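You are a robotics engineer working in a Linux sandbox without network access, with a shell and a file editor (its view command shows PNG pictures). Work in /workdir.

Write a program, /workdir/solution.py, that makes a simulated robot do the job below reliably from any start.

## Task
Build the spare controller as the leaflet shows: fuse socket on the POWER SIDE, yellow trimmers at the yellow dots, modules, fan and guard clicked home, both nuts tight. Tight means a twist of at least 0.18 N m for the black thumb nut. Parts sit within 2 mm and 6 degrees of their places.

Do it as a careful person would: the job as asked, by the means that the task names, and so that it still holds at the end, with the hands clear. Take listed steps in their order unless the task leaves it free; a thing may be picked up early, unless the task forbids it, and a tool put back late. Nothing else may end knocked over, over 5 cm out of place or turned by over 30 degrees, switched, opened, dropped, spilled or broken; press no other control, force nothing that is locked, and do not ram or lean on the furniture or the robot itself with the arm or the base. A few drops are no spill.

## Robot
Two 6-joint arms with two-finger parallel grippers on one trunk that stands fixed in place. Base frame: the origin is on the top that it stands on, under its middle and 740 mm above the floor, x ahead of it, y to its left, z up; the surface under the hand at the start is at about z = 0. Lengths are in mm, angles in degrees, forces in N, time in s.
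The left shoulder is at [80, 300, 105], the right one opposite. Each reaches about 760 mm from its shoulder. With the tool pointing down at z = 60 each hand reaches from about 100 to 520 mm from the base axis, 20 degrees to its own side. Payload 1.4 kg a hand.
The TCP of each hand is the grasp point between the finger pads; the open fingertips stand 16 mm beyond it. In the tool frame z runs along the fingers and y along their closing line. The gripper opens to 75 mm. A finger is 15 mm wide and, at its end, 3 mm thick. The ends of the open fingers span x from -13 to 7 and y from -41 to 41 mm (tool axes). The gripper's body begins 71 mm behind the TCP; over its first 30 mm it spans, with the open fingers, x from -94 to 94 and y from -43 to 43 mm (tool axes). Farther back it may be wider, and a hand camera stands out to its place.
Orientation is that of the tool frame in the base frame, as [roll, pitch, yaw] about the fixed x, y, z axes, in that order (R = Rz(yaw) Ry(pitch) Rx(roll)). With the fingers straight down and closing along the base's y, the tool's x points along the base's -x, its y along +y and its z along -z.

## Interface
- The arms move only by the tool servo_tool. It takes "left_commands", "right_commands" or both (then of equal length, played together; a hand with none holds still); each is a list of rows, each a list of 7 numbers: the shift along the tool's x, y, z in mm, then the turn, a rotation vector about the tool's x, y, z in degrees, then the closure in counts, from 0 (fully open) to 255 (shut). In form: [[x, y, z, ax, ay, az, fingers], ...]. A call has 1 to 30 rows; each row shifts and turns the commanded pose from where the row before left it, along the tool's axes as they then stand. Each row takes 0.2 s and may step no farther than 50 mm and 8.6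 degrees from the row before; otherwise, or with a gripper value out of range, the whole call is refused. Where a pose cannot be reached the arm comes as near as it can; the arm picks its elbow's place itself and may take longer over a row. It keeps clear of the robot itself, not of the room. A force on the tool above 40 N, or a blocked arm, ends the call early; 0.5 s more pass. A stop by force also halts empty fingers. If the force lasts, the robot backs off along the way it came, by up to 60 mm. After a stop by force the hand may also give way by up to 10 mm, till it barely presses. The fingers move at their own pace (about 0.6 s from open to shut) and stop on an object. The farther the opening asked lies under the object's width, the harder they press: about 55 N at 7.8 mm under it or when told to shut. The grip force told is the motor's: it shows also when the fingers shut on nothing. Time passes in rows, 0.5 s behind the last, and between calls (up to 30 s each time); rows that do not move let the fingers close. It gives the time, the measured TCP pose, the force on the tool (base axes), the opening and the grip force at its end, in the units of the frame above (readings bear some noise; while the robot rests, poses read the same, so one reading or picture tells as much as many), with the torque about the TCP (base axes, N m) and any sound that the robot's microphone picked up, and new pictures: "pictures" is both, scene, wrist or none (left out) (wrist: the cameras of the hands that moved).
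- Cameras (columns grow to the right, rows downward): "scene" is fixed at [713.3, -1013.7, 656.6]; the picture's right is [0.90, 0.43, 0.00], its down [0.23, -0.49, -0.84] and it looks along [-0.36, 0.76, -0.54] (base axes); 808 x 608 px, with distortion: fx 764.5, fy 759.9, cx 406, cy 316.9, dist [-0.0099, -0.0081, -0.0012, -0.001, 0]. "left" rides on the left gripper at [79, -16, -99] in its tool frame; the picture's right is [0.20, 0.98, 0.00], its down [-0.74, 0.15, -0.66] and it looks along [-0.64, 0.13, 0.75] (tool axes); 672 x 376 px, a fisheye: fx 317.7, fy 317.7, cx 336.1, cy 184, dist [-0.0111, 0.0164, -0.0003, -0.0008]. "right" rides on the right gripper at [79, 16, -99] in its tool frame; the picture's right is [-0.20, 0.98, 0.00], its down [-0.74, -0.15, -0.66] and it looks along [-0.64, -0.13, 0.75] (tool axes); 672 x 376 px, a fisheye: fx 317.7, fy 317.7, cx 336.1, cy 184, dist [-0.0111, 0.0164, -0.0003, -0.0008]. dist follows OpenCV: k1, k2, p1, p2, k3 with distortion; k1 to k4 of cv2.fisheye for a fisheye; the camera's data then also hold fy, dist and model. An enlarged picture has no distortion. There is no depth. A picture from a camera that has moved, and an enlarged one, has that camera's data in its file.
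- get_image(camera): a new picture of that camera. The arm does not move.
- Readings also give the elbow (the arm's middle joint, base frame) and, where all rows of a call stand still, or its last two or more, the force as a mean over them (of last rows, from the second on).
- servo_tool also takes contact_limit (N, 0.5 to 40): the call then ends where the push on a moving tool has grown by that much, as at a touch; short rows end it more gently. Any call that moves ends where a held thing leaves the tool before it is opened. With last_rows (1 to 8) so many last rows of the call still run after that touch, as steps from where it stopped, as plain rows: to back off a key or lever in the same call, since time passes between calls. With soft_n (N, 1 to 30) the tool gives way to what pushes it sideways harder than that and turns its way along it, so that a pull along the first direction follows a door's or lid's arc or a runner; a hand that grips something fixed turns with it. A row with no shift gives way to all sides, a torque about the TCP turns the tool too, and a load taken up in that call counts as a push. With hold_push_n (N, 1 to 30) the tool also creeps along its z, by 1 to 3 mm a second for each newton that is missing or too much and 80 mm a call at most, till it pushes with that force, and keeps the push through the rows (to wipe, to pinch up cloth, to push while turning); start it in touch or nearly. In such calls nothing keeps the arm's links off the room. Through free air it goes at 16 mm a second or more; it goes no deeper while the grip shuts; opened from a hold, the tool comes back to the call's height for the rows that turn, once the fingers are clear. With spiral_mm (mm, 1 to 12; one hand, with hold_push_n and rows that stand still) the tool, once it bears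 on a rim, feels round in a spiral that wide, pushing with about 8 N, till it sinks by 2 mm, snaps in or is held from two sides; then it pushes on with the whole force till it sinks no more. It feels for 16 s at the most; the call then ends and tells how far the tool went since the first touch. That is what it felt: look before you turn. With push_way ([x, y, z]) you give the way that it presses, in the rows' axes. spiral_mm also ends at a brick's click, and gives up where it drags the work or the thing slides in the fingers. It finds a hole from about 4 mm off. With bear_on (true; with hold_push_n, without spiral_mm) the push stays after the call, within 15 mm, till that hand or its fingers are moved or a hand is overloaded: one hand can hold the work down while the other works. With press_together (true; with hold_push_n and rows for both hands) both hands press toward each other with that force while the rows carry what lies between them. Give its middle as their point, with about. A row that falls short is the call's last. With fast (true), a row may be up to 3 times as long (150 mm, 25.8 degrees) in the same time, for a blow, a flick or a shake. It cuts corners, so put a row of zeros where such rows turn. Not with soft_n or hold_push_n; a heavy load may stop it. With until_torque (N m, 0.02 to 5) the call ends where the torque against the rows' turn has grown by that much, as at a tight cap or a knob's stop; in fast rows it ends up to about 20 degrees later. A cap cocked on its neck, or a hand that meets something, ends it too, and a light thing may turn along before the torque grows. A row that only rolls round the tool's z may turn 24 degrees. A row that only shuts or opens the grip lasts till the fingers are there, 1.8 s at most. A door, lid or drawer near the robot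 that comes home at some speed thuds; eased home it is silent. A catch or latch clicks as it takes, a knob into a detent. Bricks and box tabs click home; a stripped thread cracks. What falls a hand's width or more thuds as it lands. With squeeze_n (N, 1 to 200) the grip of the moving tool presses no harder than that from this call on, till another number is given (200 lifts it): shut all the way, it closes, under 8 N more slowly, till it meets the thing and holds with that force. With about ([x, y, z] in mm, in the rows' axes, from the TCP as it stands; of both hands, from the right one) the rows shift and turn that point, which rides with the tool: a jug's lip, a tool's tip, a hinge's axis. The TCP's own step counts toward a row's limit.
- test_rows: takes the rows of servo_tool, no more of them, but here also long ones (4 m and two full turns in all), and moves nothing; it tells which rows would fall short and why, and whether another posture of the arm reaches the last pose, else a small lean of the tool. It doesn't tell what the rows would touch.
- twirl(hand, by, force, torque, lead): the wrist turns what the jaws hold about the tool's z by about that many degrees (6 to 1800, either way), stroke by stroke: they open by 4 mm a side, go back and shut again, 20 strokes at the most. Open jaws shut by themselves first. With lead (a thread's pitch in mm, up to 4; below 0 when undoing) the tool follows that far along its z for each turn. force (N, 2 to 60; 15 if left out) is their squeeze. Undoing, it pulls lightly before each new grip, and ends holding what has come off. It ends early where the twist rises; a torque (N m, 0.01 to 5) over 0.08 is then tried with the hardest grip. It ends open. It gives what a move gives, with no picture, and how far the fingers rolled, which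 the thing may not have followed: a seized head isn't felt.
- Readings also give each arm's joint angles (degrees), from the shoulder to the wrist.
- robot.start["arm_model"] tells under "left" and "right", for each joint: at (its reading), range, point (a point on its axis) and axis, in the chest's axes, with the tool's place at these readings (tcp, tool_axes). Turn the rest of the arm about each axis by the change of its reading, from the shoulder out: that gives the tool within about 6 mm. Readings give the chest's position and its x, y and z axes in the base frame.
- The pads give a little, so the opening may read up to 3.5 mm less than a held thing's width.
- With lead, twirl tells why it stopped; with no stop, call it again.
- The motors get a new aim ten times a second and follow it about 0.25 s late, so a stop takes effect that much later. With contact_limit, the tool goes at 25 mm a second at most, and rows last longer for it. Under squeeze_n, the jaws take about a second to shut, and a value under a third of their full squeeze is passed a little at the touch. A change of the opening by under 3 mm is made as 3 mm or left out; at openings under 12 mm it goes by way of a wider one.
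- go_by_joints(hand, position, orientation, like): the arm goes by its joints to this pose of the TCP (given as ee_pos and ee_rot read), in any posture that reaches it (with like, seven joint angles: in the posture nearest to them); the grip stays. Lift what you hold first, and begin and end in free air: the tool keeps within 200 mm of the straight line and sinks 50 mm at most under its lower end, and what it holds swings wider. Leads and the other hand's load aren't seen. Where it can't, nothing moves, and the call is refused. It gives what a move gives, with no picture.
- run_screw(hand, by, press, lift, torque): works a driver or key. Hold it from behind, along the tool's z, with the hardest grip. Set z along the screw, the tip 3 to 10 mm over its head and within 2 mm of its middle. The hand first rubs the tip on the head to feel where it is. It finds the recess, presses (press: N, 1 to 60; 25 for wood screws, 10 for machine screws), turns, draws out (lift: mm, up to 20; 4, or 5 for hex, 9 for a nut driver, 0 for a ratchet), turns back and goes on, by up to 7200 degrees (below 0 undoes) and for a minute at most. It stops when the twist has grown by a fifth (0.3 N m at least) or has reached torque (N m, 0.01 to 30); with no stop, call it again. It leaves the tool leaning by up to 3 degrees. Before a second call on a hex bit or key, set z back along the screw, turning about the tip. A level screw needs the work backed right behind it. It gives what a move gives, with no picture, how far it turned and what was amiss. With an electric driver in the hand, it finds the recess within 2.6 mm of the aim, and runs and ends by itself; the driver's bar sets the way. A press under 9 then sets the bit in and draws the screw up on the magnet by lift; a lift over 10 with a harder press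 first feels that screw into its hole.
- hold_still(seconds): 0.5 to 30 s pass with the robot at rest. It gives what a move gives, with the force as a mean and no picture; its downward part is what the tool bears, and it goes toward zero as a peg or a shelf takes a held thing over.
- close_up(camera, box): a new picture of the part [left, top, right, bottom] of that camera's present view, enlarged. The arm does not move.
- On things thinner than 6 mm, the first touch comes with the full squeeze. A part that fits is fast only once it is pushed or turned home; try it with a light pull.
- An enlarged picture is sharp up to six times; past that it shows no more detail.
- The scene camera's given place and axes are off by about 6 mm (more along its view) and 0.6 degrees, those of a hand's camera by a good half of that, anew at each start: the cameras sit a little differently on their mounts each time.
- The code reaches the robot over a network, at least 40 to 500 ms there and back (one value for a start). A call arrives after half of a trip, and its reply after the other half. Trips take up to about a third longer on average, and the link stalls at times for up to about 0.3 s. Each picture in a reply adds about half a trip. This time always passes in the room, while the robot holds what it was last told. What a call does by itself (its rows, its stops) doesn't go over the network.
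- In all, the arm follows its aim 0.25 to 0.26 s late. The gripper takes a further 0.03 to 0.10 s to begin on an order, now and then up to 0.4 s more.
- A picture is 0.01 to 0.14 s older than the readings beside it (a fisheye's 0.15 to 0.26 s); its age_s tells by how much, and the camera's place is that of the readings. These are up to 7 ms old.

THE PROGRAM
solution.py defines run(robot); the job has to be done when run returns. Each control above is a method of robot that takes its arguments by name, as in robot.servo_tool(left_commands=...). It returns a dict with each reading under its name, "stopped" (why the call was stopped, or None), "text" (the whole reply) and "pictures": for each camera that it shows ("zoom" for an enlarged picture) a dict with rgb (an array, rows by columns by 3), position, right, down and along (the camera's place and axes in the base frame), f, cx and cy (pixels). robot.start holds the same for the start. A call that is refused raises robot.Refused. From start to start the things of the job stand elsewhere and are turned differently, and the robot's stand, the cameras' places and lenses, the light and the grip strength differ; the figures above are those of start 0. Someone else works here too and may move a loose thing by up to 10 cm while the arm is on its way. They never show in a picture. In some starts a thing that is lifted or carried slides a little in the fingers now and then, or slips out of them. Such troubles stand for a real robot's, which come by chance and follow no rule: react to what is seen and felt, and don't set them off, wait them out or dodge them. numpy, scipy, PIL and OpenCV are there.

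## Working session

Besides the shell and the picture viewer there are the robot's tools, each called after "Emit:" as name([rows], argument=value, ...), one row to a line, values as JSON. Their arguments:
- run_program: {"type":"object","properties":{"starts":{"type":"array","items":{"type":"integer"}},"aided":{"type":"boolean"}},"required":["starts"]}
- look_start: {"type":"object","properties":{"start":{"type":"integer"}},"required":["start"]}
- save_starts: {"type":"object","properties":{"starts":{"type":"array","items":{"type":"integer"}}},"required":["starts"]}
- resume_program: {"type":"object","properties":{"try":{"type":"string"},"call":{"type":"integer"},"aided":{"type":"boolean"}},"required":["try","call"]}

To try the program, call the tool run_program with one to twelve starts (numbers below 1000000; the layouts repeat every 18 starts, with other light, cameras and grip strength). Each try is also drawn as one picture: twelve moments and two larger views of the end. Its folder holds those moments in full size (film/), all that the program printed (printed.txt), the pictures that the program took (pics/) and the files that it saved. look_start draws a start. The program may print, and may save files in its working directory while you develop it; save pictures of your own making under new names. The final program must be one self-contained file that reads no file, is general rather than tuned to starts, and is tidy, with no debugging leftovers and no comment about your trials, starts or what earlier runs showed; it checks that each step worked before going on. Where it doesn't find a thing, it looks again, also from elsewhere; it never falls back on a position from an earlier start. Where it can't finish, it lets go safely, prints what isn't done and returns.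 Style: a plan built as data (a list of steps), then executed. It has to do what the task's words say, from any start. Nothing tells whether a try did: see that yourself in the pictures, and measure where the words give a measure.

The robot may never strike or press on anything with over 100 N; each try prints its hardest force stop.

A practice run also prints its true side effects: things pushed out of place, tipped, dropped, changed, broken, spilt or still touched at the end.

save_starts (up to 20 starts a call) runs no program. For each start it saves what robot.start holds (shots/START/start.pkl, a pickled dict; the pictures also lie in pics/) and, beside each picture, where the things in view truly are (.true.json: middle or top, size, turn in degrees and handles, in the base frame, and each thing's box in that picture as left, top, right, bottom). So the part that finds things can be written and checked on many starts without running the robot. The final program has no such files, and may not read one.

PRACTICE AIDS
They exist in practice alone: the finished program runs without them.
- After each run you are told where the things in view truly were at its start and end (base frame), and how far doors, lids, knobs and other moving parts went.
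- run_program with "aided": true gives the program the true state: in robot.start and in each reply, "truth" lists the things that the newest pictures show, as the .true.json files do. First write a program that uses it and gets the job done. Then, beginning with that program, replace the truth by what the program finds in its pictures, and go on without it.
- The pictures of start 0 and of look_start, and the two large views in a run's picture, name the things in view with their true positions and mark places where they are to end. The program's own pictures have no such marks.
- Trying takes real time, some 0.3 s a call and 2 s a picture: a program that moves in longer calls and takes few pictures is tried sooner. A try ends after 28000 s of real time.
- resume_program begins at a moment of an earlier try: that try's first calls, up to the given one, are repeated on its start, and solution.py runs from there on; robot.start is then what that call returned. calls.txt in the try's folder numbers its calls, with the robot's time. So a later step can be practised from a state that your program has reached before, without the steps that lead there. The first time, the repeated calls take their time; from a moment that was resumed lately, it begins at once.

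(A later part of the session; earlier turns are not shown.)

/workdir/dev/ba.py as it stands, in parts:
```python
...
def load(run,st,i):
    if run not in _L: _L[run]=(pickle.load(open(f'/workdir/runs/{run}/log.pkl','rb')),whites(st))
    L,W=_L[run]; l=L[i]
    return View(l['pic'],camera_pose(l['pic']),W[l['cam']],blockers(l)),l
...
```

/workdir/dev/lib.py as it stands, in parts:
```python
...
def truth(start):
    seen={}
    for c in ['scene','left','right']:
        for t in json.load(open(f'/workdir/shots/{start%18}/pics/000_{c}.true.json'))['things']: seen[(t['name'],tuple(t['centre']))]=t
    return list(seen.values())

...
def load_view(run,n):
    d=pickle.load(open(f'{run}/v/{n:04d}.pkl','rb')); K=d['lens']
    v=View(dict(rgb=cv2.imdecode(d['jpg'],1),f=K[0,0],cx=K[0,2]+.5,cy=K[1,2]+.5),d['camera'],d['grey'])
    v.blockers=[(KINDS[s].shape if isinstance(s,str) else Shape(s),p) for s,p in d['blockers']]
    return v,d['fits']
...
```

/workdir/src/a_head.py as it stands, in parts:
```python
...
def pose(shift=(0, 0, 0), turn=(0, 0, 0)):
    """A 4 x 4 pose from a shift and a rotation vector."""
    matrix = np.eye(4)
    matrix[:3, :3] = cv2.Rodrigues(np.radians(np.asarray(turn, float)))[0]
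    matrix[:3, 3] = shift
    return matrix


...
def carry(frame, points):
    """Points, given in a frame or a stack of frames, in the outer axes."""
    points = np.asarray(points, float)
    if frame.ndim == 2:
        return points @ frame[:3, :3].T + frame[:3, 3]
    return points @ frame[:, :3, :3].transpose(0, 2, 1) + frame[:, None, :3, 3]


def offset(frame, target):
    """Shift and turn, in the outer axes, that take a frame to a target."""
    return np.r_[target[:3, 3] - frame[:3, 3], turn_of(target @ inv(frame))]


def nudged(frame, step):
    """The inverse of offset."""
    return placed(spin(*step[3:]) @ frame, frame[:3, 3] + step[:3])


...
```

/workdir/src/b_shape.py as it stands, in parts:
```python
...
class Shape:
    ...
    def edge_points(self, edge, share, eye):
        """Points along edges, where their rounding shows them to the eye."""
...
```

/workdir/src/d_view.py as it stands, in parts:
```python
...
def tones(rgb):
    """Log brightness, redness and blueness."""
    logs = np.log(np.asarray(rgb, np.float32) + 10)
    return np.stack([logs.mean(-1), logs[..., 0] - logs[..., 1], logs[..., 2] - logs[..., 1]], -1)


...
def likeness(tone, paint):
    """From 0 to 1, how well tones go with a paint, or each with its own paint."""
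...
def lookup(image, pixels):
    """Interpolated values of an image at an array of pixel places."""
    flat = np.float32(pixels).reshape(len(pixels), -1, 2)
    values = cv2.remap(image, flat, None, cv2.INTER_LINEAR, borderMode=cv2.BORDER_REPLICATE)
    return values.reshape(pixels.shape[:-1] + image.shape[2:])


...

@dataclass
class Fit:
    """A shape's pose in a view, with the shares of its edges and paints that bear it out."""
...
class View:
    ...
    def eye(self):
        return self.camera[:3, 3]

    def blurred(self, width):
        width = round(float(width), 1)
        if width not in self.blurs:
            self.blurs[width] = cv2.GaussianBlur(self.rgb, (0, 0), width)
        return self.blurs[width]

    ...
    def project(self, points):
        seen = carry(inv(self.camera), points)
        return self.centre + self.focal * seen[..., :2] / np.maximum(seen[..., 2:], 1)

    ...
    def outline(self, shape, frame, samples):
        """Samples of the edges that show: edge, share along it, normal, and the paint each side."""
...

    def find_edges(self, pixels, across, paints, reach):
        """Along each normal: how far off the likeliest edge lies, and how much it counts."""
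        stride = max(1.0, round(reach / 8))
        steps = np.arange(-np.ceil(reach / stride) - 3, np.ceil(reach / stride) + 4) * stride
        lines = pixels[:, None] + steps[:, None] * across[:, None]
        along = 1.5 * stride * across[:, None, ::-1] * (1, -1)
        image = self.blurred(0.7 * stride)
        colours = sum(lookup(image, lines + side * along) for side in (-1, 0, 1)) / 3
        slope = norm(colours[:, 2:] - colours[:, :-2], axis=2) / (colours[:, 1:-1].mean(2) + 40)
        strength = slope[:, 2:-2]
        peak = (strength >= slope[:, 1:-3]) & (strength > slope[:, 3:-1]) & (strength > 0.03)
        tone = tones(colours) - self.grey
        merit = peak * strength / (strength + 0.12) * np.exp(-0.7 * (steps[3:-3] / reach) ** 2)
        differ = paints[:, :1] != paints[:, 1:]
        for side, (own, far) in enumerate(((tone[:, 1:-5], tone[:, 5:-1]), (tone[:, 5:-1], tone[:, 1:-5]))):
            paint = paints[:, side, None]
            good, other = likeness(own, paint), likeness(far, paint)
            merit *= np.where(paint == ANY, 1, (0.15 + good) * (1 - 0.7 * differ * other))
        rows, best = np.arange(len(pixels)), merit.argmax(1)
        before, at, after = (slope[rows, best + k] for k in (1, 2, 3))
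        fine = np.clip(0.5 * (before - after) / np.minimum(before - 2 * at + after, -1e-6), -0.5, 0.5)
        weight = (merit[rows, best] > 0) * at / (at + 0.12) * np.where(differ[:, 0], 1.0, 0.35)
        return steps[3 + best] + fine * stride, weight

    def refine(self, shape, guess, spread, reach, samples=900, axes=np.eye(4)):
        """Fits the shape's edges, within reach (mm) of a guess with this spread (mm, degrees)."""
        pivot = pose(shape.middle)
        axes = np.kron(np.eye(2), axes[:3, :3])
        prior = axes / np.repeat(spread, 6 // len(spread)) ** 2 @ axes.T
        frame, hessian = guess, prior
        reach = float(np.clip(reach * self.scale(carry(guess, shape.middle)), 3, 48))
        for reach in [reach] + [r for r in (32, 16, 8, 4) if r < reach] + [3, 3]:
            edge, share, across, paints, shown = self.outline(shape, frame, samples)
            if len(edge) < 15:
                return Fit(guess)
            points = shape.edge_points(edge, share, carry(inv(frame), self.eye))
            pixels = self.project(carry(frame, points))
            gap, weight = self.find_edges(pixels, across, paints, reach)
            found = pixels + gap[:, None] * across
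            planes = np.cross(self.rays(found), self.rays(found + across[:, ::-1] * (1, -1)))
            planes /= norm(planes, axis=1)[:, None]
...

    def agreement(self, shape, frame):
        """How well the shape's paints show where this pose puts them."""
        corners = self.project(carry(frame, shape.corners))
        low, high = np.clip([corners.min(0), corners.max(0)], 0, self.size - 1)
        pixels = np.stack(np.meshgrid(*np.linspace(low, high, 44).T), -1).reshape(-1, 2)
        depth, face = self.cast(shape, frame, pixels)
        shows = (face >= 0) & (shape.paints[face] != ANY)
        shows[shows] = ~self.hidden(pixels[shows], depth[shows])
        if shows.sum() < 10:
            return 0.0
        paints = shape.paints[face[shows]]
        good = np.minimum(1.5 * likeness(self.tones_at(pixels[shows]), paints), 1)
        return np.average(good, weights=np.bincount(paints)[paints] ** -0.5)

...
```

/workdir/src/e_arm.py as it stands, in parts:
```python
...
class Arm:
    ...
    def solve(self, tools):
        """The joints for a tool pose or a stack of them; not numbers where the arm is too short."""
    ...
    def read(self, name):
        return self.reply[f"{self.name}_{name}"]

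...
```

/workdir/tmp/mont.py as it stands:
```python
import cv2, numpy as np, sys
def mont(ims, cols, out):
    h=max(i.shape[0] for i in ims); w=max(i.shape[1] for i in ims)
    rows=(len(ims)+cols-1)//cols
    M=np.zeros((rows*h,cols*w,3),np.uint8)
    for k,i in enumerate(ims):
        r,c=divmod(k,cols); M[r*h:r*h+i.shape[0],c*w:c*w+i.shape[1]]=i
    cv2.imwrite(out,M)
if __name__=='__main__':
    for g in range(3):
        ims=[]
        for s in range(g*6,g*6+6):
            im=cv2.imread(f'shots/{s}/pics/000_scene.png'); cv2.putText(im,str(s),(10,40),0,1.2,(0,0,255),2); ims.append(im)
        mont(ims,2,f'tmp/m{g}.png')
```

```bash
cd /workdir; cat src/i_move.py src/j_look.py; cat dev/lib.py solution.py; ls runs/013_start11 runs/013_start11/v runs/013_start11/c
```

```text
# ---------------------------------------------------------------- moving about

HOVER = 40


class Mover:
    """Takes the arms from place to place, one at a time."""

    def __init__(self, robot):
        self.robot, self.random = robot, np.random.default_rng(0)
        self.arms = [Arm(robot, name) for name in ("left", "right")]
        self.bench = Bench(self.arms)

    def go(self, arm, path, **options):
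        if not arm.follow(path, **options):
            raise Trouble(f"the {arm.name} arm was stopped: {arm.reply['stopped'] or 'out of reach'}")

    def swing(self, arm, joints):
        """Goes to high joints by way of the folded posture, which clears everything on the bench."""
        turn = np.eye(6)[0]
        start = arm.rise(arm.joints, 60)[-1] - 15 * np.eye(6)[1] if arm.tool[2, 3] < 250 else arm.joints
        self.go(arm, [start, FOLDED + start * turn, FOLDED + joints * turn, joints])

    def park(self, arm, joints=None):
        joints = arm.parked if joints is None else joints
        if abs(arm.joints - joints).max() > 8:
            self.swing(arm, joints)

    def headway(self, room, start, end):
        """The least height by which the hand and its load clear things between these joints."""
        arm = room.arm
        tools = arm.tool_at(np.linspace(start, end, 2 + int(abs(end - start).max() / 2)))
        opening = max(arm.opening, FULL_OPENING * (1 - arm.closure / 255))
        least = room.clearance(tools, *hand_skin(arm.side, round(opening))).min()
        return min(least, room.clearance(tools @ arm.hold, *crate(arm.held.kind, 0)).min()) if arm.held else least

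    def travel(self, arm, joints):
        """Goes to these joints over everything, and as low as that allows."""
        self.park(self.arms[arm is self.arms[0]])
        heights = np.maximum(self.bench.heights(arm, arm.held), 10)
        room = Room(arm, cv2.dilate(heights, np.ones((25, 25))))
        if arm.tool[2, 3] > 250 and abs(arm.joints[0] - joints[0]) > 60:
            self.swing(arm, FOLDED + joints * np.eye(6)[0])
        ups, downs = arm.rise(arm.joints, 240), arm.rise(joints, 240)
        for up, down in sorted(itertools.product((0, 2, 4, 7, 11, 16, 22, 30), repeat=2), key=sum):
            if max(up, down) <= 2 * min(up, down) + 11 and self.headway(room, ups[up], downs[down]) > 14:
                return self.go(arm, ups[1:up + 1][::-3][::-1] + downs[down:0:-3] + [joints])
        self.swing(arm, downs[-1])
        self.go(arm, downs[::-3])

    def vantage(self, arm, point, distance, liking=None):
        """Joints from which the hand's camera looks down on a point, or None."""
        count = 1500
        tools = (turning(2, self.random.uniform(0, 360, count)) @ turning(1, self.random.uniform(110, 180, count))
                 @ turning(2, self.random.uniform(0, 360, count)))
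        rays = tools[:, :3, :3] @ carry(placed(arm.mount, (0, 0, 0)), (0, -0.22, 0.975))
        distances = distance * (1 + 1.5 * self.random.uniform(0, 1, count) ** 3)
        tools[:, :3, 3] = point - rays * distances[:, None] - tools[:, :3, :3] @ arm.mount[:3, 3]
        joints = arm.solve(tools)
        costs = 4 * (1 + rays[:, 2]) + 2 * distances / distance
        costs += norm(joints - arm.joints, axis=1) / 150 if liking is None else liking(joints)
        able = np.flatnonzero((arm.leeway(joints) > 6) & (rays[:, 2] < -0.55))
        room = Room(arm, cv2.dilate(self.bench.heights(arm), np.ones((15, 15))))
        for i in able[np.argsort(costs[able])]:
            eye = point - rays[i] * distances[i]
            sight = np.linspace(eye, point - 40 * rays[i], 60)
            if self.headway(room, joints[i], joints[i]) > 20 and (on_map(room.heights, sight) < sight[:, 2] + 45).all():
                return joints[i]
        return None


# ---------------------------------------------------------------- looking

SPOTTING_ORDER = ("hood", "tray", "board", "rail", "fuse", "terminal block", "driver", "radio", "fan", "guard", "nut")
GOOD_FIT = 0.42


class Looker(Mover):
    """Keeps the knowledge of the bench up to date."""

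    def lacking(self):
        return [name for name in SPOTTING_ORDER if KINDS[name].pinches and self.bench.lacks(name)]

    def spot_all(self, view, error):
        for name in SPOTTING_ORDER:
            self.bench.spot(view, name, error)
        self.bench.chart(view)

    def get_bearings(self):
        """Finds the base, the leaflet and all parts, and makes the cameras agree."""
        for turn in (135, 100, 60):
            for arm in self.arms:
                self.park(arm, np.r_[turn * arm.side, (PARKED if turn > 120 else FOLDED)[1:]])
            view = scene_view(self.robot)
            self.bench.spot(view, "hood")
            self.bench.spot(view, "base")
            if self.bench.all("base"):
                break
        else:
            raise Trouble("the base is not to be seen")
        base = self.bench.one("base")
        self.bench.things = [base]
        self.calibration = Calibration(self.arms, view.camera, base.pose)
        self.calibration.add(view, view.refine(BASE, base.pose, (5, 5), 2))
        self.lettering, scene = 0.0, (view, view.blockers[:])
        self.adopt_calibration(view)
        self.bench.spot_leaflet(view)
        if self.bench.lacks("leaflet"):
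            raise Trouble("the leaflet is not to be seen")
        self.spot_all(view, 10)
        self.calibrate(min(self.arms, key=lambda arm: norm(arm.foot - base.middle)))
        self.shift_things(view)
        if abs(self.lettering) < 0.1:
            raise Trouble("the words POWER SIDE are not to be read")
        base.pose = base.pose @ spin(z=180 * (self.lettering < 0))
        self.search()

    def adopt_calibration(self, view):
        view.camera = self.calibration.observer(self.calibration.state)
        base = self.bench.one("base")
        base.pose = nearest(base.kind, self.calibration.base(self.calibration.state), base.pose)

    def shift_things(self, view):
        """Moves what the scene camera saw to where the calibrated camera puts it."""
        old = view.camera
        self.adopt_calibration(view)
        change = view.camera @ inv(old)
        for thing in self.bench.things[1:]:
            if thing.error > 5 or thing.kind.name == "leaflet":
                middle = carry(change, thing.middle)
                middle = view.eye + (middle - view.eye) * (thing.middle[2] - view.eye[2]) / (middle[2] - view.eye[2])
                turned = spin(z=turn_of(change)[2]) @ thing.pose
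                thing.pose, thing.error = moved(turned, middle - carry(turned, thing.kind.shape.middle)), 4
        self.bench.one("base").error = 1.5

    def calibrate(self, arm):
        """Looks at the base from several sides."""
        base, sightings = self.bench.one("base"), 0
        for roll, pitch in ((0, 170), (70, 150), (-70, 150), (0, 125), (40, 170), (-40, 135), (0, 150)):
            def liking(joints):
                return (abs(joints[:, 5] - roll) + abs(joints[:, 1:4].sum(1) - pitch)) / 30
            joints = self.vantage(arm, base.middle * (1, 1, 0), 280, liking)
            if joints is None:
                continue
            arm.open_to(30, now=False)
            self.travel(arm, joints)
            if not sightings and not arm.find_mount():
                continue
            view = arm.view(base.middle, 135 if sightings else 190)
            view.blockers = self.bench.blockers(base) if sightings else arm.bodies(arm.joints)[-1:]
            guesses = [base.pose @ spin(z=yaw) for yaw in ((0,) if sightings else range(-8, 9, 2))]
            fit = view.locate(base.kind, guesses, 25 if sightings else 70, (20, 6), apart=1)
            DEV("calibrate", view, [(BASE, fit)], offset(fit.pose, base.pose))
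            if fit.score > GOOD_FIT:
                self.lettering += lettering(view, fit.pose)
                self.calibration.add(view, fit, arm)
                base.pose = nearest(base.kind, self.calibration.base(self.calibration.state), base.pose)
                sightings += 1
                DEV("trim", None, [], np.r_[arm.trim, self.lettering])
            if sightings == 4:
                break
        arm.calibrated = sightings > 1
        if not arm.calibrated:
            raise Trouble(f"the {arm.name} hand's camera does not find the base")

    def look_from_above(self, point, radius):
        """A view of a place by the nearest hand that can get one, and that arm."""
        for arm in sorted(self.arms, key=lambda arm: norm(arm.foot - point) - 200 * arm.calibrated):
            if not arm.calibrated:
                self.calibrate(arm)
            joints = self.vantage(arm, point, 120 + 1.8 * radius)
            if joints is not None:
                self.travel(arm, joints)
                return arm.view(point, radius), arm
        return None, None

    def search(self, near=None):
        """Looks for the lacking parts with the hands' cameras, first where the least is known."""
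        base = self.bench.one("base")
        doubt = cv2.blur(np.float32(~self.bench.bare & (self.bench.heights(self.arms[0]) < 30)), (151, 151))
        grid = carry(base.pose, [(x, y, 0) for x in range(-480, 481, 160) for y in range(-320, 321, 160)])
        grid = [point for point in grid if on_map(doubt, point) > 0]
        grid.sort(key=lambda point: norm(point - base.middle) / 1000 - min(on_map(doubt, point), 0.2))
        for point in ([] if near is None else [near]) + grid:
            if not self.lacking():
                return
            view, _ = self.look_from_above(point * (1, 1, 0), 135)
            if view:
                self.spot_all(view, 3)
                DEV("search", view, [], point)
        if self.lacking():
            raise Trouble(f"nowhere to be found: {', '.join(self.lacking())}")

    def find_again(self, thing):
        """Forgets a thing that is not where it was, and looks for it."""
        self.bench.things.remove(thing)
        view, _ = self.look_from_above(thing.middle * (1, 1, 0), 150)
        if view:
            self.spot_all(view, 3)
        if self.lacking():
            for arm in self.arms:
                self.park(arm)
            view = scene_view(self.robot)
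            self.adopt_calibration(view)
            self.spot_all(view, 4)
            self.search()

    def update(self, view, thing, reach):
        """Fits a loose thing anew, however it lies by now; False if it is not there."""
        kind, view.blockers = thing.kind, self.bench.blockers(thing)
        spread = (10, 10, 1.5 + (thing.error > 2), 8, 8, 15)
        fit = view.locate(kind, [thing.pose], reach, spread)
        if thing.error > 2 or fit.score < 0.6:
            level = self.bench.level(thing.middle, thing) if kind.shape.radius < 45 else thing.foot
            guesses = [kind.resting(attitude, thing.middle, level) for attitude in kind.attitudes(12)]
            fit = max(fit, view.locate(kind, guesses, reach, spread, keep=10), key=lambda fit: fit.score)
        if fit.score > GOOD_FIT:
            flat = settled(kind, fit.pose)
            if flat is not None:
                level = view.refine(kind.shape, flat, (5, 5, 1.5, 0.3, 0.3, 5), 1)
                fit = level if level.score > fit.score - 0.08 else fit
            DEV("update " + kind.name, view, [(kind.shape, fit)], offset(thing.pose, nearest(kind, fit.pose, thing.pose)))
            thing.pose, thing.error = nearest(kind, fit.pose, thing.pose), 1.2
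        else:
            DEV("LOST " + kind.name, view, [(kind.shape, fit)])
        return fit.score > GOOD_FIT

    def inspect(self, thing):
        """Takes a close look at a loose thing; False if it had to be searched for."""
        view, _ = self.look_from_above(thing.middle, 1.15 * thing.kind.shape.radius + 22)
        if view is None or not self.update(view, thing, 20):
            self.find_again(thing)
            return False
        self.bench.chart(view)
        return True


def nearest(kind, frame, reference):
    """Of the poses in which a part looks the same, the one nearest to a reference."""
    return min((frame @ turn for turn in kind.turns), key=lambda each: norm(turn_of(inv(reference) @ each)))


def settled(kind, frame):
    """The pose in which a part would rest level, if it nearly does."""
    for rest, turn in itertools.product(kind.rests, kind.turns):
        up = (frame @ turn)[:3, :3] @ rest[2, :3]
        if angle_between(up, UP) < (5 if kind.shape.radius < 45 else 1.2):
            middle = carry(frame, kind.shape.middle)
            return pose(middle) @ aligning(up, UP) @ pose(-middle) @ frame
    return None


def lettering(view, base_pose):
    """How much more print the base's floor shows on its -y side than on its +y side."""
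    def print_on(side):
        strip = np.stack(np.meshgrid(np.linspace(-36, 36, 144), side * np.linspace(19, 27, 16), [3]), -1)[:, :, 0]
        light = view.tones_at(view.project(carry(base_pose, strip)))[..., 0]
        return np.median(light.reshape(16, 9, 16).std((0, 2)))
    return print_on(-1) - print_on(1)
"""loads the source pieces into one namespace"""
import glob,os
def source(upto='z'):
    return ''.join(open(f).read() for f in sorted(glob.glob('/workdir/src/*.py')) if os.path.basename(f)[0]<=upto)
COUNT=[0]; LOG=[]
def DEV(tag,view=None,fits=(),data=None,quiet=False):
    txt=tag+' '+' '.join(f'{f.edges:.2f}x{f.paints:.2f}/{f.shown:.2f}' for s,f in fits)
    n=COUNT[0]
    if view is not None and not quiet and os.path.basename(os.getcwd())!='workdir':
        os.makedirs('v',exist_ok=True)
        cv2.imwrite(f'v/{n:04d}_{tag.replace(" ","_")}.jpg',draw(view,[(s,f.pose,c) for (s,f),c in zip(fits,[(0,255,255),(0,0,255),(255,0,255)])],1,f'{n} '+txt),[1,88])
        pickle.dump(dict(n=n,tag=tag,lens=view.lens,camera=view.camera,grey=view.grey,fits=[(NAMEOF.get(id(s)),f.pose) for s,f in fits],blockers=[(NAMEOF.get(id(s),s.solids),p) for s,p in view.blockers if s is not BACKDROP and s is not STAND and s not in ARM_LINKS],jpg=cv2.imencode('.jpg',np.uint8(view.rgb.clip(0,255)),[1,96])[1]),open(f'v/{n:04d}.pkl','wb'))
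    line=f'{n} {txt} '+('' if data is None else data if isinstance(data,str) else np.array2string(np.asarray(data,float),precision=1 if np.abs(data).max()>20 else 2,separator=' '))
    if os.path.basename(os.getcwd())!='workdir': open('log.txt','a').write(line+'\n')
    elif not quiet: print(line)
exec(compile(source(os.environ.get('UPTO','z')),'solution_src','exec'))
import pickle,sys,time,json
np.set_printoptions(precision=2,suppress=True,linewidth=200)
def draw(v,items,sc=1.0,txt=''):
    im=cv2.resize(np.uint8(v.rgb[...,::-1].clip(0,255)),None,fx=sc,fy=sc,interpolation=cv2.INTER_AREA if sc<1 else cv2.INTER_CUBIC)
    for shape,T,col in items:
        e,s,a,p,_=v.outline(shape,T,2500)
        if len(e)==0: continue
        px=(v.project(carry(T,shape.edge_points(e,s,carry(inv(T),v.eye))))+.5)*sc-.5
        for u,w in np.round(px).astype(int):
            if 0<=w<im.shape[0] and 0<=u<im.shape[1]: im[w,u]=col
    for k,t in enumerate(txt.split('\n')): cv2.putText(im,t,(3,13+14*k),0,.45,(255,255,255),1)
    return im
def mont(ims, cols, out='/workdir/tmp/a.png'):
    h=max(i.shape[0] for i in ims); w=max(i.shape[1] for i in ims)
    M=np.zeros(((len(ims)+cols-1)//cols*h,cols*w,3),np.uint8)
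    for k,i in enumerate(ims):
        r,c=divmod(k,cols); M[r*h:r*h+i.shape[0],c*w:c*w+i.shape[1]]=i
    cv2.imwrite(out,M)
def readT(r,h):
    T=pose(r[h+'_ee_pos']); T[:3,:3]=Rotation.from_euler('xyz',r[h+'_ee_rot'],degrees=True).as_matrix(); return T
def whites(start):
    d=pickle.load(open(f'/workdir/shots/{start}/start.pkl','rb'))
    return {c:grey_tone(p['rgb']) for c,p in d['pictures'].items()}
def truth(start):
    seen={}
    for c in ['scene','left','right']:
        for t in json.load(open(f'/workdir/shots/{start%18}/pics/000_{c}.true.json'))['things']: seen[(t['name'],tuple(t['centre']))]=t
    return list(seen.values())

NAMEOF={id(k.shape):n for n,k in KINDS.items()}
def load_view(run,n):
    d=pickle.load(open(f'{run}/v/{n:04d}.pkl','rb')); K=d['lens']
    v=View(dict(rgb=cv2.imdecode(d['jpg'],1),f=K[0,0],cx=K[0,2]+.5,cy=K[1,2]+.5),d['camera'],d['grey'])
    v.blockers=[(KINDS[s].shape if isinstance(s,str) else Shape(s),p) for s,p in d['blockers']]
    return v,d['fits']
class Counted:
    """counts the calls, and logs what was heard"""
    def __init__(s,robot): s.robot=robot; s.start=robot.start; s.Refused=robot.Refused
    def __getattr__(s,name):
        f=getattr(s.robot,name)
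        def call(**k):
            r=f(**k); COUNT[0]+=1
            open('replies.txt','a').write(f'--- {COUNT[0]} {name} { {a:(b if not a.endswith("commands") else len(b)) for a,b in k.items()} }\n{r["text"]}\n')
            return r
        return call
def checkpoint(job,tag):
    r=job.robot; job.robot=None
    for a in job.arms: a.robot=None; a.reply={k:v for k,v in a.reply.items() if k!='pictures'}
    b=job.bench; seen,bare=b.seen,b.bare; b.seen,b.bare=np.packbits(seen),np.packbits(bare)
    class P(pickle.Pickler):
        def persistent_id(s,o): return o.name if isinstance(o,Kind) else None
    os.makedirs('c',exist_ok=True); P(open(f'c/{COUNT[0]}.pkl','wb')).dump(job)
    b.seen,b.bare=seen,bare; job.robot=r
    for a in job.arms: a.robot=r
    DEV('CHECKPOINT '+tag)
def restore(run,n,robot=None):
    class U(pickle.Unpickler):
        def persistent_load(s,p): return KINDS[p]
    job=U(open(f'/workdir/runs/{run}/c/{n}.pkl','rb')).load(); b=job.bench; COUNT[0]=n
    b.seen,b.bare=[np.unpackbits(x).reshape(MAP_SIZE[::-1])>0 for x in(b.seen,b.bare)]; job.robot=robot
    for a in job.arms: a.robot=robot
    return job
import sys; sys.path.insert(0,'/workdir/dev')
from lib import *
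def run(robot):
    t0=time.time(); job=Looker(Counted(robot))
    job.get_bearings(); checkpoint(job,'bearings'); print(time.time()-t0)
    for t in list(job.bench.things):
        if t.kind.pinches: job.inspect(t)
    checkpoint(job,'inspected'); print(time.time()-t0)
    for t in job.bench.things: DEV(t.kind.name,data=np.r_[t.middle,t.foot])
runs/013_start11:
c
calls.txt
film
film.png
log.txt
pics
printed.txt
replies.txt
solution.py
v

runs/013_start11/c:
24.pkl
67.pkl

runs/013_start11/v:
0017.pkl
0017_mount.jpg
0018.pkl
0018_calibrate.jpg
0020.pkl
0020_calibrate.jpg
0022.pkl
0022_calibrate.jpg
0024.pkl
0024_calibrate.jpg
0026.pkl
0026_update_hood.jpg
0031.pkl
0031_mount.jpg
0032.pkl
0032_calibrate.jpg
0034.pkl
0034_calibrate.jpg
0036.pkl
0036_calibrate.jpg
0038.pkl
0038_calibrate.jpg
0040.pkl
0040_update_board.jpg
0042.pkl
0042_update_fuse.jpg
0044.pkl
0044_update_terminal_block.jpg
0046.pkl
0046_update_driver.jpg
0048.pkl
0048_update_driver.jpg
0050.pkl
0050_update_driver.jpg
0052.pkl
0052_update_driver.jpg
0054.pkl
0054_update_driver.jpg
0056.pkl
0056_update_radio.jpg
0058.pkl
0058_update_fan.jpg
0060.pkl
0060_update_guard.jpg
0065.pkl
0065_update_nut.jpg
0067.pkl
0067_update_nut.jpg
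```

```bash
cd /workdir; cat tmp/mm.py; python tmp/mm.py tmp/a.png 4 x0.6 runs/013_start11/v/00{18,20,22,24,32,34,36,38}_*.jpg; python - <<'E'
import sys; sys.path.insert(0,'dev')
from lib import *
for t in truth(11): print(t['name'],t['centre'],t.get('size'),{k:v for k,v in t.items() if k not in('name','centre','size','box')})
E
```

```text
import sys,cv2
sys.path.insert(0,'/workdir/tmp')
from mont import mont
out=sys.argv[1]; cols=int(sys.argv[2]); 
sc=1.0; fs=sys.argv[3:]
if fs[0].startswith('x'): sc=float(fs[0][1:]); fs=fs[1:]
ims=[]
for f in fs:
    im=cv2.imread(f)
    if sc!=1: im=cv2.resize(im,None,fx=sc,fy=sc,interpolation=cv2.INTER_AREA if sc<1 else cv2.INTER_CUBIC)
    cv2.putText(im,f.split('/')[-1][:-4],(4,16),0,0.55,(0,0,255),1); ims.append(im)
mont(ims,cols,out)
circuit board [138.0, 111.0, 10.0] [156.0, 96.0, 20.0] {'yaw': 88.0, 'tilt': 0, 'foot_top_z': [0.0, 20.0]}
blue hood [385.0, 349.0, 23.0] [166.0, 106.0, 45.0] {'yaw': -83.0, 'tilt': 0, 'foot_top_z': [0.0, 45.0]}
motor driver [463.0, -218.0, 8.0] [16.0, 22.0, 24.0] {'yaw': -82.0, 'tilt': 94, 'foot_top_z': [-1.0, 17.0]}
motor driver [234.0, -72.0, 8.0] [16.0, 22.0, 24.0] {'yaw': 163.0, 'tilt': 94, 'foot_top_z': [-1.0, 17.0]}
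motor driver [149.0, -6.0, 8.0] [16.0, 22.0, 24.0] {'yaw': -174.0, 'tilt': 94, 'foot_top_z': [-1.0, 17.0]}
motor driver [460.0, -285.0, 8.0] [16.0, 22.0, 24.0] {'yaw': 175.0, 'tilt': 94, 'foot_top_z': [-1.0, 17.0]}
motor driver [103.0, -56.0, 8.0] [16.0, 22.0, 24.0] {'yaw': -154.0, 'tilt': 94, 'foot_top_z': [-1.0, 17.0]}
red fuse [361.0, -64.0, 4.0] [19.0, 7.0, 21.0] {'yaw': 137.0, 'tilt': 90, 'foot_top_z': [0.0, 7.0]}
terminal block [475.0, -39.0, 7.0] [22.0, 13.0, 22.0] {'yaw': -132.0, 'tilt': 90, 'foot_top_z': [0.0, 13.0]}
radio module [155.0, -110.0, 8.0] [25.0, 16.0, 20.0] {'yaw': 161.0, 'tilt': 90, 'foot_top_z': [0.0, 16.0]}
black fan [436.0, -109.0, 10.0] [50.0, 50.0, 20.0] {'yaw': 170.0, 'tilt': 0, 'foot_top_z': [0.0, 20.0]}
white fan guard [382.0, -337.0, 5.0] [56.0, 56.0, 10.0] {'yaw': 111.0, 'tilt': 0, 'foot_top_z': [0.0, 10.0]}
black thumb nut [418.0, 102.0, 8.0] [27.0, 27.0, 15.0] {'yaw': -90.0, 'tilt': 0, 'foot_top_z': [0.0, 15.0]}
black thumb nut [451.0, 23.0, 8.0] [27.0, 27.0, 15.0] {'yaw': 155.0, 'tilt': 0, 'foot_top_z': [0.0, 15.0]}
t-shaped letter [345.0, -455.0, 9.0] [32.0, 46.0, 18.0] {'yaw': 175.0, 'tilt': 0, 'foot_top_z': [0.0, 18.0]}
l-shaped letter [260.0, -455.0, 9.0] [32.0, 46.0, 18.0] {'yaw': 80.0, 'tilt': 0, 'foot_top_z': [0.0, 18.0]}
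```

View /workdir/tmp/a.png

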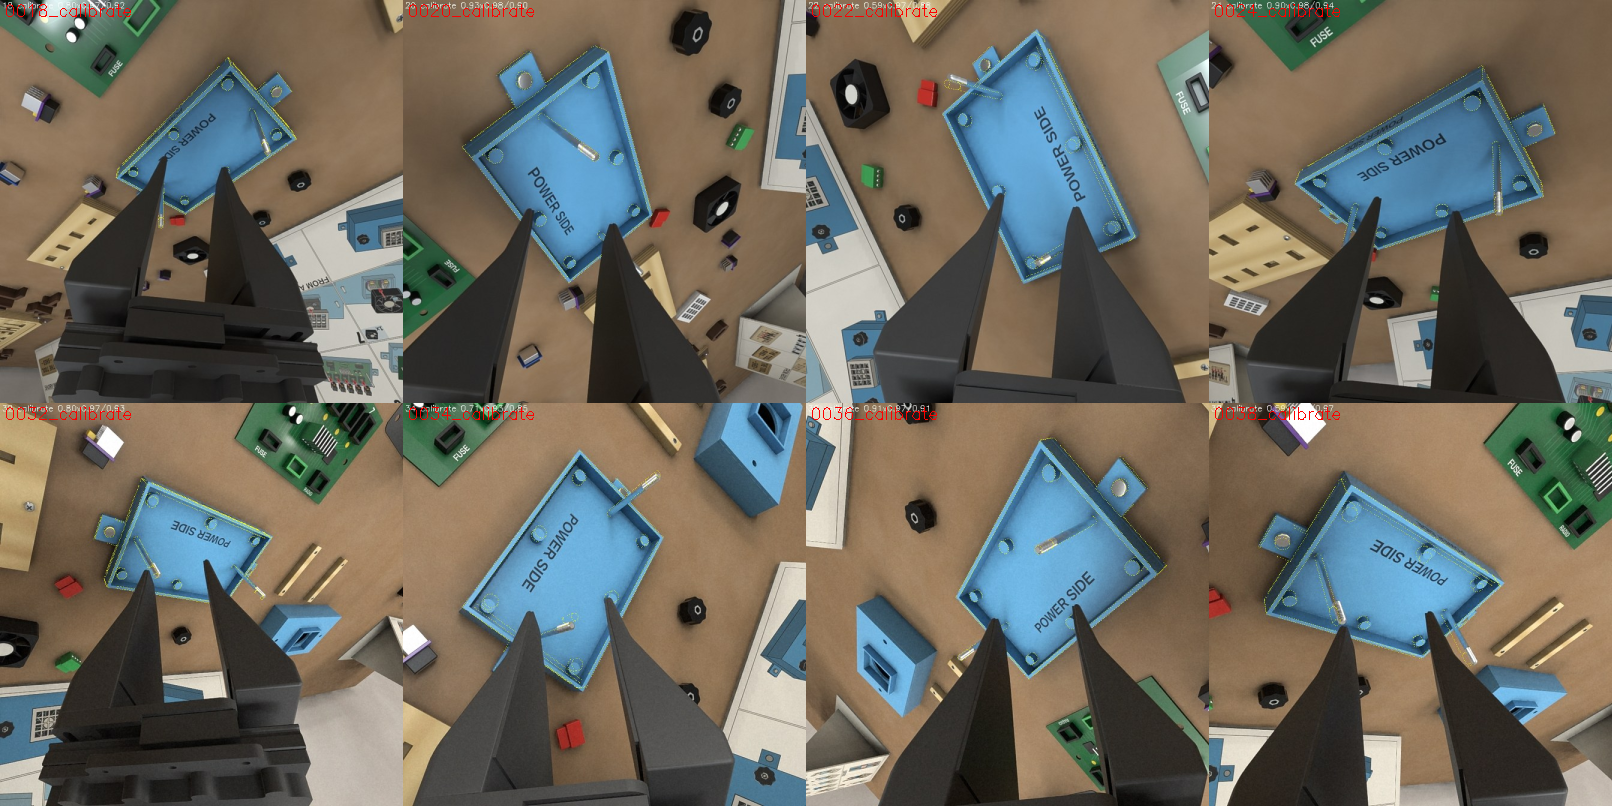

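```bash
cd /workdir; cat > tmp/c1.py <<'E'
import sys; sys.path.insert(0,'dev')
from lib import *
rng=np.random.default_rng(0)
for n in (18,20,22,24,32,34,36,38):
    v,f=load_view('runs/013_start11',n); P=f[0][1]
    f0=v.refine(BASE,P,(20,6),1.5)
    res=[]
    t=time.time()
    w,V=np.linalg.eigh(f0.spread/np.outer(*[[1,1,1,1.4**-1,1.4**-1,1.4**-1]]*2))
    for k in range(24):
        st=nudged(P,rng.normal(0,1,6)*(2,2,3,2,2,1))
        g=v.refine(BASE,st,(20,6),4,300); res.append(g)
    res.sort(key=lambda g:-g.score)
    b=v.refine(BASE,res[0].pose,(20,6),1.5)
    print(n,'%.2f'%f0.edges,'best %.2f'%b.edges,offset(P,b.pose),[round(g.edges,2) for g in res[::3]],'%.2f s'%((time.time()-t)/24), 'sd',np.sqrt(np.diag(b.spread)))
E
python tmp/c1.py; python - <<'E'
import json
d=json.load(open('/workdir/shots/11/pics/000_scene.true.json')); print([k for k in d]); print([t for t in d['things'] if 'base' in t['name']])
E
tail -30 runs/013_start11/printed.txt
```

```text
18 0.82 best 0.82 [ 0.14 -0.06 -0.12 -0.06 -0.02 -0.03] [np.float64(0.82), np.float64(0.81), np.float64(0.81), np.float64(0.81), np.float64(0.76), np.float64(0.69), np.float64(0.54), np.float64(0.45)] 0.03 s sd [0.38 0.21 0.69 0.35 0.44 0.21]
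20 0.91 best 0.91 [-0.   -0.01  0.01 -0.    0.   -0.  ] [np.float64(0.91), np.float64(0.9), np.float64(0.9), np.float64(0.9), np.float64(0.9), np.float64(0.88), np.float64(0.59), np.float64(0.47)] 0.08 s sd [0.19 0.31 0.43 0.19 0.25 0.11]
22 0.55 best 0.79 [-3.21  0.78  3.23  1.66 -2.53  1.06] [np.float64(0.81), np.float64(0.76), np.float64(0.71), np.float64(0.63), np.float64(0.59), np.float64(0.57), np.float64(0.55), np.float64(0.53)] 0.08 s sd [0.18 0.21 0.48 0.29 0.33 0.13]
24 0.88 best 0.87 [ 0.1  -0.05 -0.08 -0.04 -0.01  0.01] [np.float64(0.88), np.float64(0.88), np.float64(0.88), np.float64(0.87), np.float64(0.87), np.float64(0.87), np.float64(0.86), np.float64(0.65)] 0.08 s sd [0.26 0.16 0.43 0.2  0.27 0.14]
32 0.80 best 0.81 [-0.1  -0.2   0.28 -0.12  0.58  0.16] [np.float64(0.8), np.float64(0.79), np.float64(0.77), np.float64(0.74), np.float64(0.77), np.float64(0.69), np.float64(0.63), np.float64(0.63)] 0.03 s sd [0.3  0.42 0.75 0.38 0.57 0.19]
34 0.71 best 0.87 [-0.62 -3.95  1.79  1.55  0.84  0.34] [np.float64(0.9), np.float64(0.75), np.float64(0.74), np.float64(0.73), np.float64(0.71), np.float64(0.7), np.float64(0.67), np.float64(0.6)] 0.09 s sd [0.15 0.2  0.45 0.2  0.27 0.1 ]
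36 0.88 best 0.87 [ 0.01  0.06 -0.02  0.02 -0.    0.  ] [np.float64(0.87), np.float64(0.87), np.float64(0.87), np.float64(0.87), np.float64(0.86), np.float64(0.86), np.float64(0.62), np.float64(0.56)] 0.09 s sd [0.15 0.24 0.39 0.19 0.23 0.1 ]
38 0.59 best 0.65 [-0.58 -1.02  1.02 -0.83  1.04 -0.23] [np.float64(0.68), np.float64(0.62), np.float64(0.6), np.float64(0.59), np.float64(0.55), np.float64(0.54), np.float64(0.51), np.float64(0.45)] 0.08 s sd [0.23 0.4  0.65 0.3  0.41 0.16]
['time_s', 'things']
[]
56.673739433288574
145.12343978881836
```

```bash
cd /workdir; cat dev/sv.py; cat tmp/t9.py; cat tmp/p1.py
```

```text
from lib import *
def load_survey(s):
    f=glob.glob(f'/workdir/runs/01[01]_start{s}/survey.pkl')[0]
    return pickle.load(open(f,'rb'))
def mosaic(scene,tiles,zoom=2.5):
    cam=camera_pose(scene); size=(np.array(scene['rgb'].shape[1::-1])*zoom).astype(int)
    K=lambda p,z=1:np.array([[p['f']*z,0,p['cx']*z-.5],[0,p['f']*z,p['cy']*z-.5],[0,0,1]])
    out=np.zeros((size[1],size[0],3),np.uint8)
    for t in tiles:
        H=K(scene,zoom)@cam[:3,:3].T@camera_pose(t)[:3,:3]@inv(K(t))
        small=cv2.warpPerspective(scene['rgb'],K(t,.1)@inv(K(scene)),(80,60),flags=cv2.INTER_LINEAR,borderMode=cv2.BORDER_REPLICATE)
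        gain=np.median(small.sum(2)/(cv2.resize(t['rgb'],(80,60),interpolation=cv2.INTER_AREA).sum(2)+1.))
        cv2.warpPerspective(cv2.convertScaleAbs(t['rgb'],alpha=gain),H,tuple(size),out,cv2.INTER_LINEAR,cv2.BORDER_TRANSPARENT)
    return dict(rgb=out,f=scene['f']*zoom,cx=scene['cx']*zoom,cy=scene['cy']*zoom),cam
def view(s):
    d=load_survey(s); p,cam=mosaic(d['scene'],d['tiles'])
    g=grey_tone(d['scene']['rgb']); p['rgb']=evenly_lit(p['rgb'],g)
    return View(p,cam,g),d
NAMES={'circuit board':'board','blue hood':'hood','motor driver':'driver','red fuse':'fuse','terminal block':'terminal block','radio module':'radio','black fan':'fan','white fan guard':'guard','black thumb nut':'nut'}
def parts(s): return [dict(t,kind=NAMES[t['name']]) for t in truth(s) if t['name'] in NAMES]
def resting(kind,attitude,point,level=0.):
    s=kind.shape; T=placed(attitude,(0,0,0)); m=carry(T,s.middle)
    return moved(T,(point[0]-m[0],point[1]-m[1],level-carry(T,s.corners)[:,2].min()))
def locate(v,kind,point,reach,level=0.,keep=6,step=15):
    g=[resting(kind,spin(z=y)@r,point,level) for i,r in enumerate(kind.rests) for y in np.arange(0,360/(kind.symmetry if i==0 else 1),step)]
    c=v.search(kind.shape,g,reach,keep)
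    f=[v.refine(kind.shape,T,(8,8,2,2,2,15),2+kind.shape.radius/10,300) for sc,T in c]
    return max(f,key=lambda f:f.score),c[0][0]

class Stub: pass
def offline_bench(s):
    v,d=view(s); r=Stub(); r.start=d['start']; arms=[Arm(r,h) for h in('left','right')]
    for a in arms:
        T=a.tool_at(d['joints'][a.name]); a.reply=dict(a.reply); a.reply[a.name+'_ee_pos']=T[:3,3]; a.reply[a.name+'_ee_rot']=Rotation.from_matrix(T[:3,:3]).as_euler('xyz',degrees=True)
    return Bench(arms),v
def saved_bench(s):
    b,v=offline_bench(s); T,seen,bare=pickle.load(open(f'/workdir/tmp/bench{s}.pkl','rb'))
    b.things=[Thing(KINDS[n],P,1.5) for n,P in T]; b.seen,b.bare=[np.unpackbits(x).reshape(b.seen.shape)>0 for x in(seen,bare)]
    B=b.one('base')
    if carry(inv(B.pose),b.one('leaflet').middle)[1]<0: B.pose=B.pose@spin(z=180)
    for a in b.arms:
        T=a.tool_at(np.array([135*a.side,0,55,85,0,0.])); a.reply[a.name+'_ee_pos']=T[:3,3]; a.reply[a.name+'_ee_rot']=Rotation.from_matrix(T[:3,:3]).as_euler('xyz',degrees=True)
    return b
import sys; sys.path.insert(0,'/workdir/dev')
from sv import *
for s in eval(sys.argv[1]):
    t0=time.time(); b,v=offline_bench(s); DEBUG.clear()
    b.spot(v,'hood'); b.spot(v,'base')
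    if b.lacks('base'): print(s,'no base',[(round(f.score,2),round(f.shown,2)) for n,f,t in DEBUG]); continue
    B=b.one('base').pose; f=v.refine(BASE,B,(5,5),2); c=Calibration(b.arms,v.camera,B); c.add(v,f); v.camera=c.camera(c.state); b.things=[Thing(KINDS['base'],c.base(c.state))]
    b.spot_leaflet(v)
    for n in ['hood','tray','board','rail','fuse','terminal block','driver','radio','fan','guard','nut']: b.spot(v,n)
    b.chart(v); P=parts(s); out=[]
    off=np.median([min((np.array(t['centre'])-x.middle for x in b.all(t['kind'])),key=norm) for t in P if b.all(t['kind'])],0)
    for t in P:
        if not any(norm((np.array(t['centre'])-x.middle-off)[:2])<22 for x in b.all(t['kind'])): out.append('MISS '+t['kind']+('(hidden)' if v.hidden(v.project(np.array([t['centre']])-off),np.array([norm(v.eye-t['centre'])-40]))[0] else ''))
    for x in b.things:
        if x.kind.pinches and not any(t['kind']==x.kind.name and norm((np.array(t['centre'])-x.middle-off)[:2])<22 for t in P): out.append('EXTRA '+x.kind.name)
    used=lambda f:any(x.pose is f.pose for x in b.things)
    print(s,f'{time.time()-t0:.0f}s',out,'low:',[(n[:4],round(float(f.score),2)) for n,f,t in DEBUG if used(f) and f.score<.55],'rejected:',[(n[:4],round(float(f.score),2),round(float(f.shown),2)) for n,f,t in DEBUG if not used(f) and not t and f.score*f.shown**.5>.3],'lacks',[n for n in('tray','rail','leaflet') if b.lacks(n)],flush=True)
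    pickle.dump(([(x.kind.name,x.pose) for x in b.things],np.packbits(b.seen),np.packbits(b.bare)),open(f'tmp/bench{s}.pkl','wb'))
    H=b.heights(b.arms[0]); im=cv2.applyColorMap(np.uint8(np.clip(H*4,0,255)),cv2.COLORMAP_JET); im[(H==0)&~b.seen]=0
    c=(b.one('base').middle[:2]-MAP_CORNER).astype(int); cv2.imwrite(f'tmp/map{s}.png',cv2.resize(cv2.getRectSubPix(im,(1200,1200),tuple(map(float,c)))[::-1],None,fx=.35,fy=.35,interpolation=cv2.INTER_AREA))
import sys; sys.path.insert(0,'/workdir/dev')
from sv import *
rng=np.random.default_rng(0); z=POST_TOP+BOARD_TOP
STEPS=[('board',(0,0,POST_TOP),70,25)]+[('driver',(*p,z),25,6) for p in DRIVER_SOCKETS]+[('radio',(*RADIO_SOCKET,z),25,50),('terminal block',(*TERMINAL_SOCKET,z),25,50),('fuse',(*FUSE_SOCKET,z),25,50),('hood',(0,0,RIM),60,25),('fan',(0,0,RIM+HOOD_TOP),20,10),('guard',(0,0,RIM+HOOD_TOP+19.2),15,10),('nut',(68,0,66),10,1),('nut',(-68,0,66),10,1)]
for s in eval(sys.argv[1]):
    b=saved_bench(s); B=b.one('base').pose; out=[]; t0=time.time()
    for x in b.things:
        if x.kind.pinches and (abs(carry(inv(B),x.middle)[:2])<(83,53)).all():
            r=Route(b,x,Goal([]),rng); out.append(f'evict {r.cost:.1f}'); x.pose=r.stops[-1][0]
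    for n,p,head,tilt in STEPS:
        L=[x for x in b.all(n) if not x.seated]
        if not L: out.append(n[:3]+' -'); continue
        x=L[0]; g=Goal([B@pose(p)@t for t in x.kind.turns],head,tilt); r=Route(b,x,g,rng)
        out.append(f'{n[:3]} {r.cost:.1f}'+(r.room.arm.name[0] if r.cost<99 else f'!!{min(norm(x.middle[:2]-a.foot[:2]) for a in b.arms):.0f},{r.worth.min():.1f}'))
        x.pose=g.poses[0]; x.seated=True; x.error=.5
    print(s,f'{time.time()-t0:.0f}s',' '.join(out),flush=True)
```

```bash
cd /workdir; cp src/d_view.py tmp/d_view_old.py; python - <<'E'
s=open('src/d_view.py').read()
a=s.index('    def find_edges('); b=s.index('    def agreement(')
new='''    def find_edges(self, pixels, across, paints, reach):
        """Along each normal: how far off the likeliest edges lie, their merits and their strengths."""
        stride = max(1.0, round(reach / 14))
        steps = np.arange(-np.ceil(reach / stride) - 3, np.ceil(reach / stride) + 4) * stride
        lines = pixels[:, None] + steps[:, None] * across[:, None]
        along = 1.5 * stride * across[:, None, ::-1] * (1, -1)
        image = self.blurred(0.7 * stride)
        colours = sum(lookup(image, lines + side * along) for side in (-1, 0, 1)) / 3
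        slope = norm(colours[:, 2:] - colours[:, :-2], axis=2) / (colours[:, 1:-1].mean(2) + 40)
        strength = slope[:, 2:-2]
        peak = (strength >= slope[:, 1:-3]) & (strength > slope[:, 3:-1]) & (strength > 0.03)
        tone = tones(colours) - self.grey
        merit = peak * strength / (strength + 0.12)
        differ = paints[:, :1] != paints[:, 1:]
        for side, (own, far) in enumerate(((tone[:, 1:-5], tone[:, 5:-1]), (tone[:, 5:-1], tone[:, 1:-5]))):
            paint = paints[:, side, None]
            good, other = likeness(own, paint), likeness(far, paint)
            merit *= np.where(paint == ANY, 1, (0.15 + good) * (1 - 0.7 * differ * other))
        rows = np.arange(len(pixels))[:, None]
        best = np.argsort(-merit * np.exp(-0.5 * (steps[3:-3] / reach) ** 2), 1)[:, :4]
        before, at, after = (slope[rows, best + k] for k in (1, 2, 3))
        fine = np.clip(0.5 * (before - after) / np.minimum(before - 2 * at + after, -1e-6), -0.5, 0.5)
        return steps[3 + best] + fine * stride, merit[rows, best], (merit[rows, best] > 0) * at / (at + 0.12)

    def refine(self, shape, guess, spread, reach, samples=900, axes=np.eye(4)):
        """Fits the shape's edges, within reach (mm) of a guess with this spread (mm, degrees)."""
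        pivot = pose(shape.middle)
        axes = np.kron(np.eye(2), axes[:3, :3])
        prior = axes / np.repeat(spread, 6 // len(spread)) ** 2 @ axes.T
        frame, scale = guess, self.scale(carry(guess, shape.middle))
        reach = float(np.clip(reach * scale, 3, 48))
        for reach in [reach] + [r for r in (28, 14, 7) if r < reach] + [3]:
            edge, share, across, paints, shown = self.outline(shape, frame, samples if reach < 4 else min(samples, 350))
            if len(edge) < 15:
                return Fit(guess)
            points = carry(frame, shape.edge_points(edge, share, carry(inv(frame), self.eye)))
            pixels = self.project(points)
            levers = np.c_[across * self.focal, ((self.centre - pixels) * across).sum(1)] @ self.camera[:3, :3].T
            levers /= carry(inv(self.camera), points)[:, 2:]
            rates = np.c_[levers, np.radians(np.cross(points - carry(frame, shape.middle), levers))]
            worth = np.where(paints[:, 0] != paints[:, 1], 1.0, 0.3)
            step, hessian, miss, strength = best_step(
                rates, worth, *self.find_edges(pixels, across, paints, reach), reach,
                prior, offset(frame @ pivot, guess @ pivot))
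            frame = nudged(frame @ pivot, step) @ inv(pivot)
        edges = np.average((abs(miss) < max(1.2, 0.25 * scale)) * np.minimum(strength / 0.45, 1), weights=worth)
        return Fit(frame, edges, self.agreement(shape, frame), shown, inv(hessian))

'''
s=s[:a]+new+s[b:]
s=s.replace('''@dataclass
class Fit:''','''def best_step(rates, worth, gaps, merits, strengths, reach, prior, expected):
    """Slides a model's edges onto those found near them, from many starts at once, and keeps the best."""
    worth = worth * 60 / len(worth)
    scatter = np.linalg.cholesky(inv(rates.T @ rates / len(rates) * 30 / reach ** 2 + prior))
    products = (rates[:, :, None] * rates[:, None]).reshape(-1, 36)
    random, step = np.random.default_rng(0), np.zeros(6)
    for starts, width in ((40, 1.0), (20, 0.6)) if reach > 4 else ((1, 0.0),):
        steps = step + width * (random.normal(size=(starts, 6)) @ scatter.T) * np.linspace(0, 1.5, starts)[:, None]
        for tolerance in np.maximum(np.array([0.4, 0.25, 0.16, 0.12, 0.1, 0.1]) * reach * (0.4 + 0.6 * width), 0.75):
            misses = gaps - (steps @ rates.T)[..., None]
            nearness = 1 / (1 + (misses / tolerance) ** 2)
            choice = (merits * nearness).argmax(2)[..., None]
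            gap, miss, near, merit, strength = (
                np.take_along_axis(np.broadcast_to(table, misses.shape), choice, 2)[..., 0]
                for table in (gaps, misses, nearness, merits, strengths))
            trust = worth * strength * near ** 2 / tolerance ** 2
            hessians = (trust @ products).reshape(-1, 6, 6) + prior
            steps = np.linalg.solve(hessians, (trust * gap @ rates + prior @ expected)[..., None])[..., 0]
        best = ((merit * near) @ worth - ((steps - expected) @ prior * (steps - expected)).sum(1) / 2).argmax()
        step = steps[best]
    return step, hessians[best], miss[best], strength[best]


@dataclass
class Fit:''')
open('src/d_view.py','w').write(s)
E
cat > tmp/c1.py <<'E'
import sys; sys.path.insert(0,'dev')
from lib import *
rng=np.random.default_rng(0)
for n in (18,20,22,24,32,34,36,38):
    v,f=load_view('runs/013_start11',n); P=f[0][1]
    res=[]
    t=time.time()
    for k in range(12):
        st=nudged(P,rng.normal(0,1,6)*(2,2,3,2,2,1))
        g=v.refine(BASE,st,(20,6),10,900); res.append(g)
    res.sort(key=lambda g:-g.score)
    print(n,offset(P,res[0].pose),np.array([g.edges for g in res]),'%.2f s'%((time.time()-t)/12))
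E
python tmp/c1.py
```

```text
18 [ 0.06 -0.    0.01 -0.02  0.05  0.02] [0.87 0.87 0.87 0.87 0.87 0.87 0.87 0.87 0.87 0.86 0.86 0.86] 0.05 s
20 [-0.02  0.01  0.05  0.    0.02 -0.  ] [0.92 0.92 0.92 0.92 0.92 0.91 0.91 0.91 0.91 0.91 0.91 0.91] 0.08 s
22 [-3.23  0.79  3.26  1.66 -2.52  1.06] [0.87 0.87 0.87 0.87 0.87 0.87 0.87 0.87 0.87 0.87 0.87 0.87] 0.09 s
24 [ 0.09 -0.03 -0.05 -0.04  0.    0.01] [0.88 0.88 0.88 0.88 0.88 0.88 0.88 0.87 0.87 0.87 0.87 0.87] 0.09 s
32 [-0.06 -0.18  0.22 -0.08  0.53  0.14] [0.8  0.79 0.79 0.79 0.77 0.77 0.79 0.76 0.76 0.78 0.75 0.72] 0.05 s
34 [-0.65 -3.98  1.86  1.53  0.84  0.34] [0.88 0.88 0.67 0.67 0.64 0.61 0.61 0.61 0.61 0.61 0.61 0.6 ] 0.08 s
36 [ 0.    0.05 -0.01  0.02 -0.01 -0.  ] [0.9 0.9 0.9 0.9 0.9 0.9 0.9 0.9 0.9 0.9 0.9 0.9] 0.08 s
38 [-5.6  -4.47  5.55 -1.47 -1.12 -0.55] [0.87 0.87 0.87 0.87 0.87 0.87 0.87 0.86 0.86 0.86 0.86 0.65] 0.09 s
```

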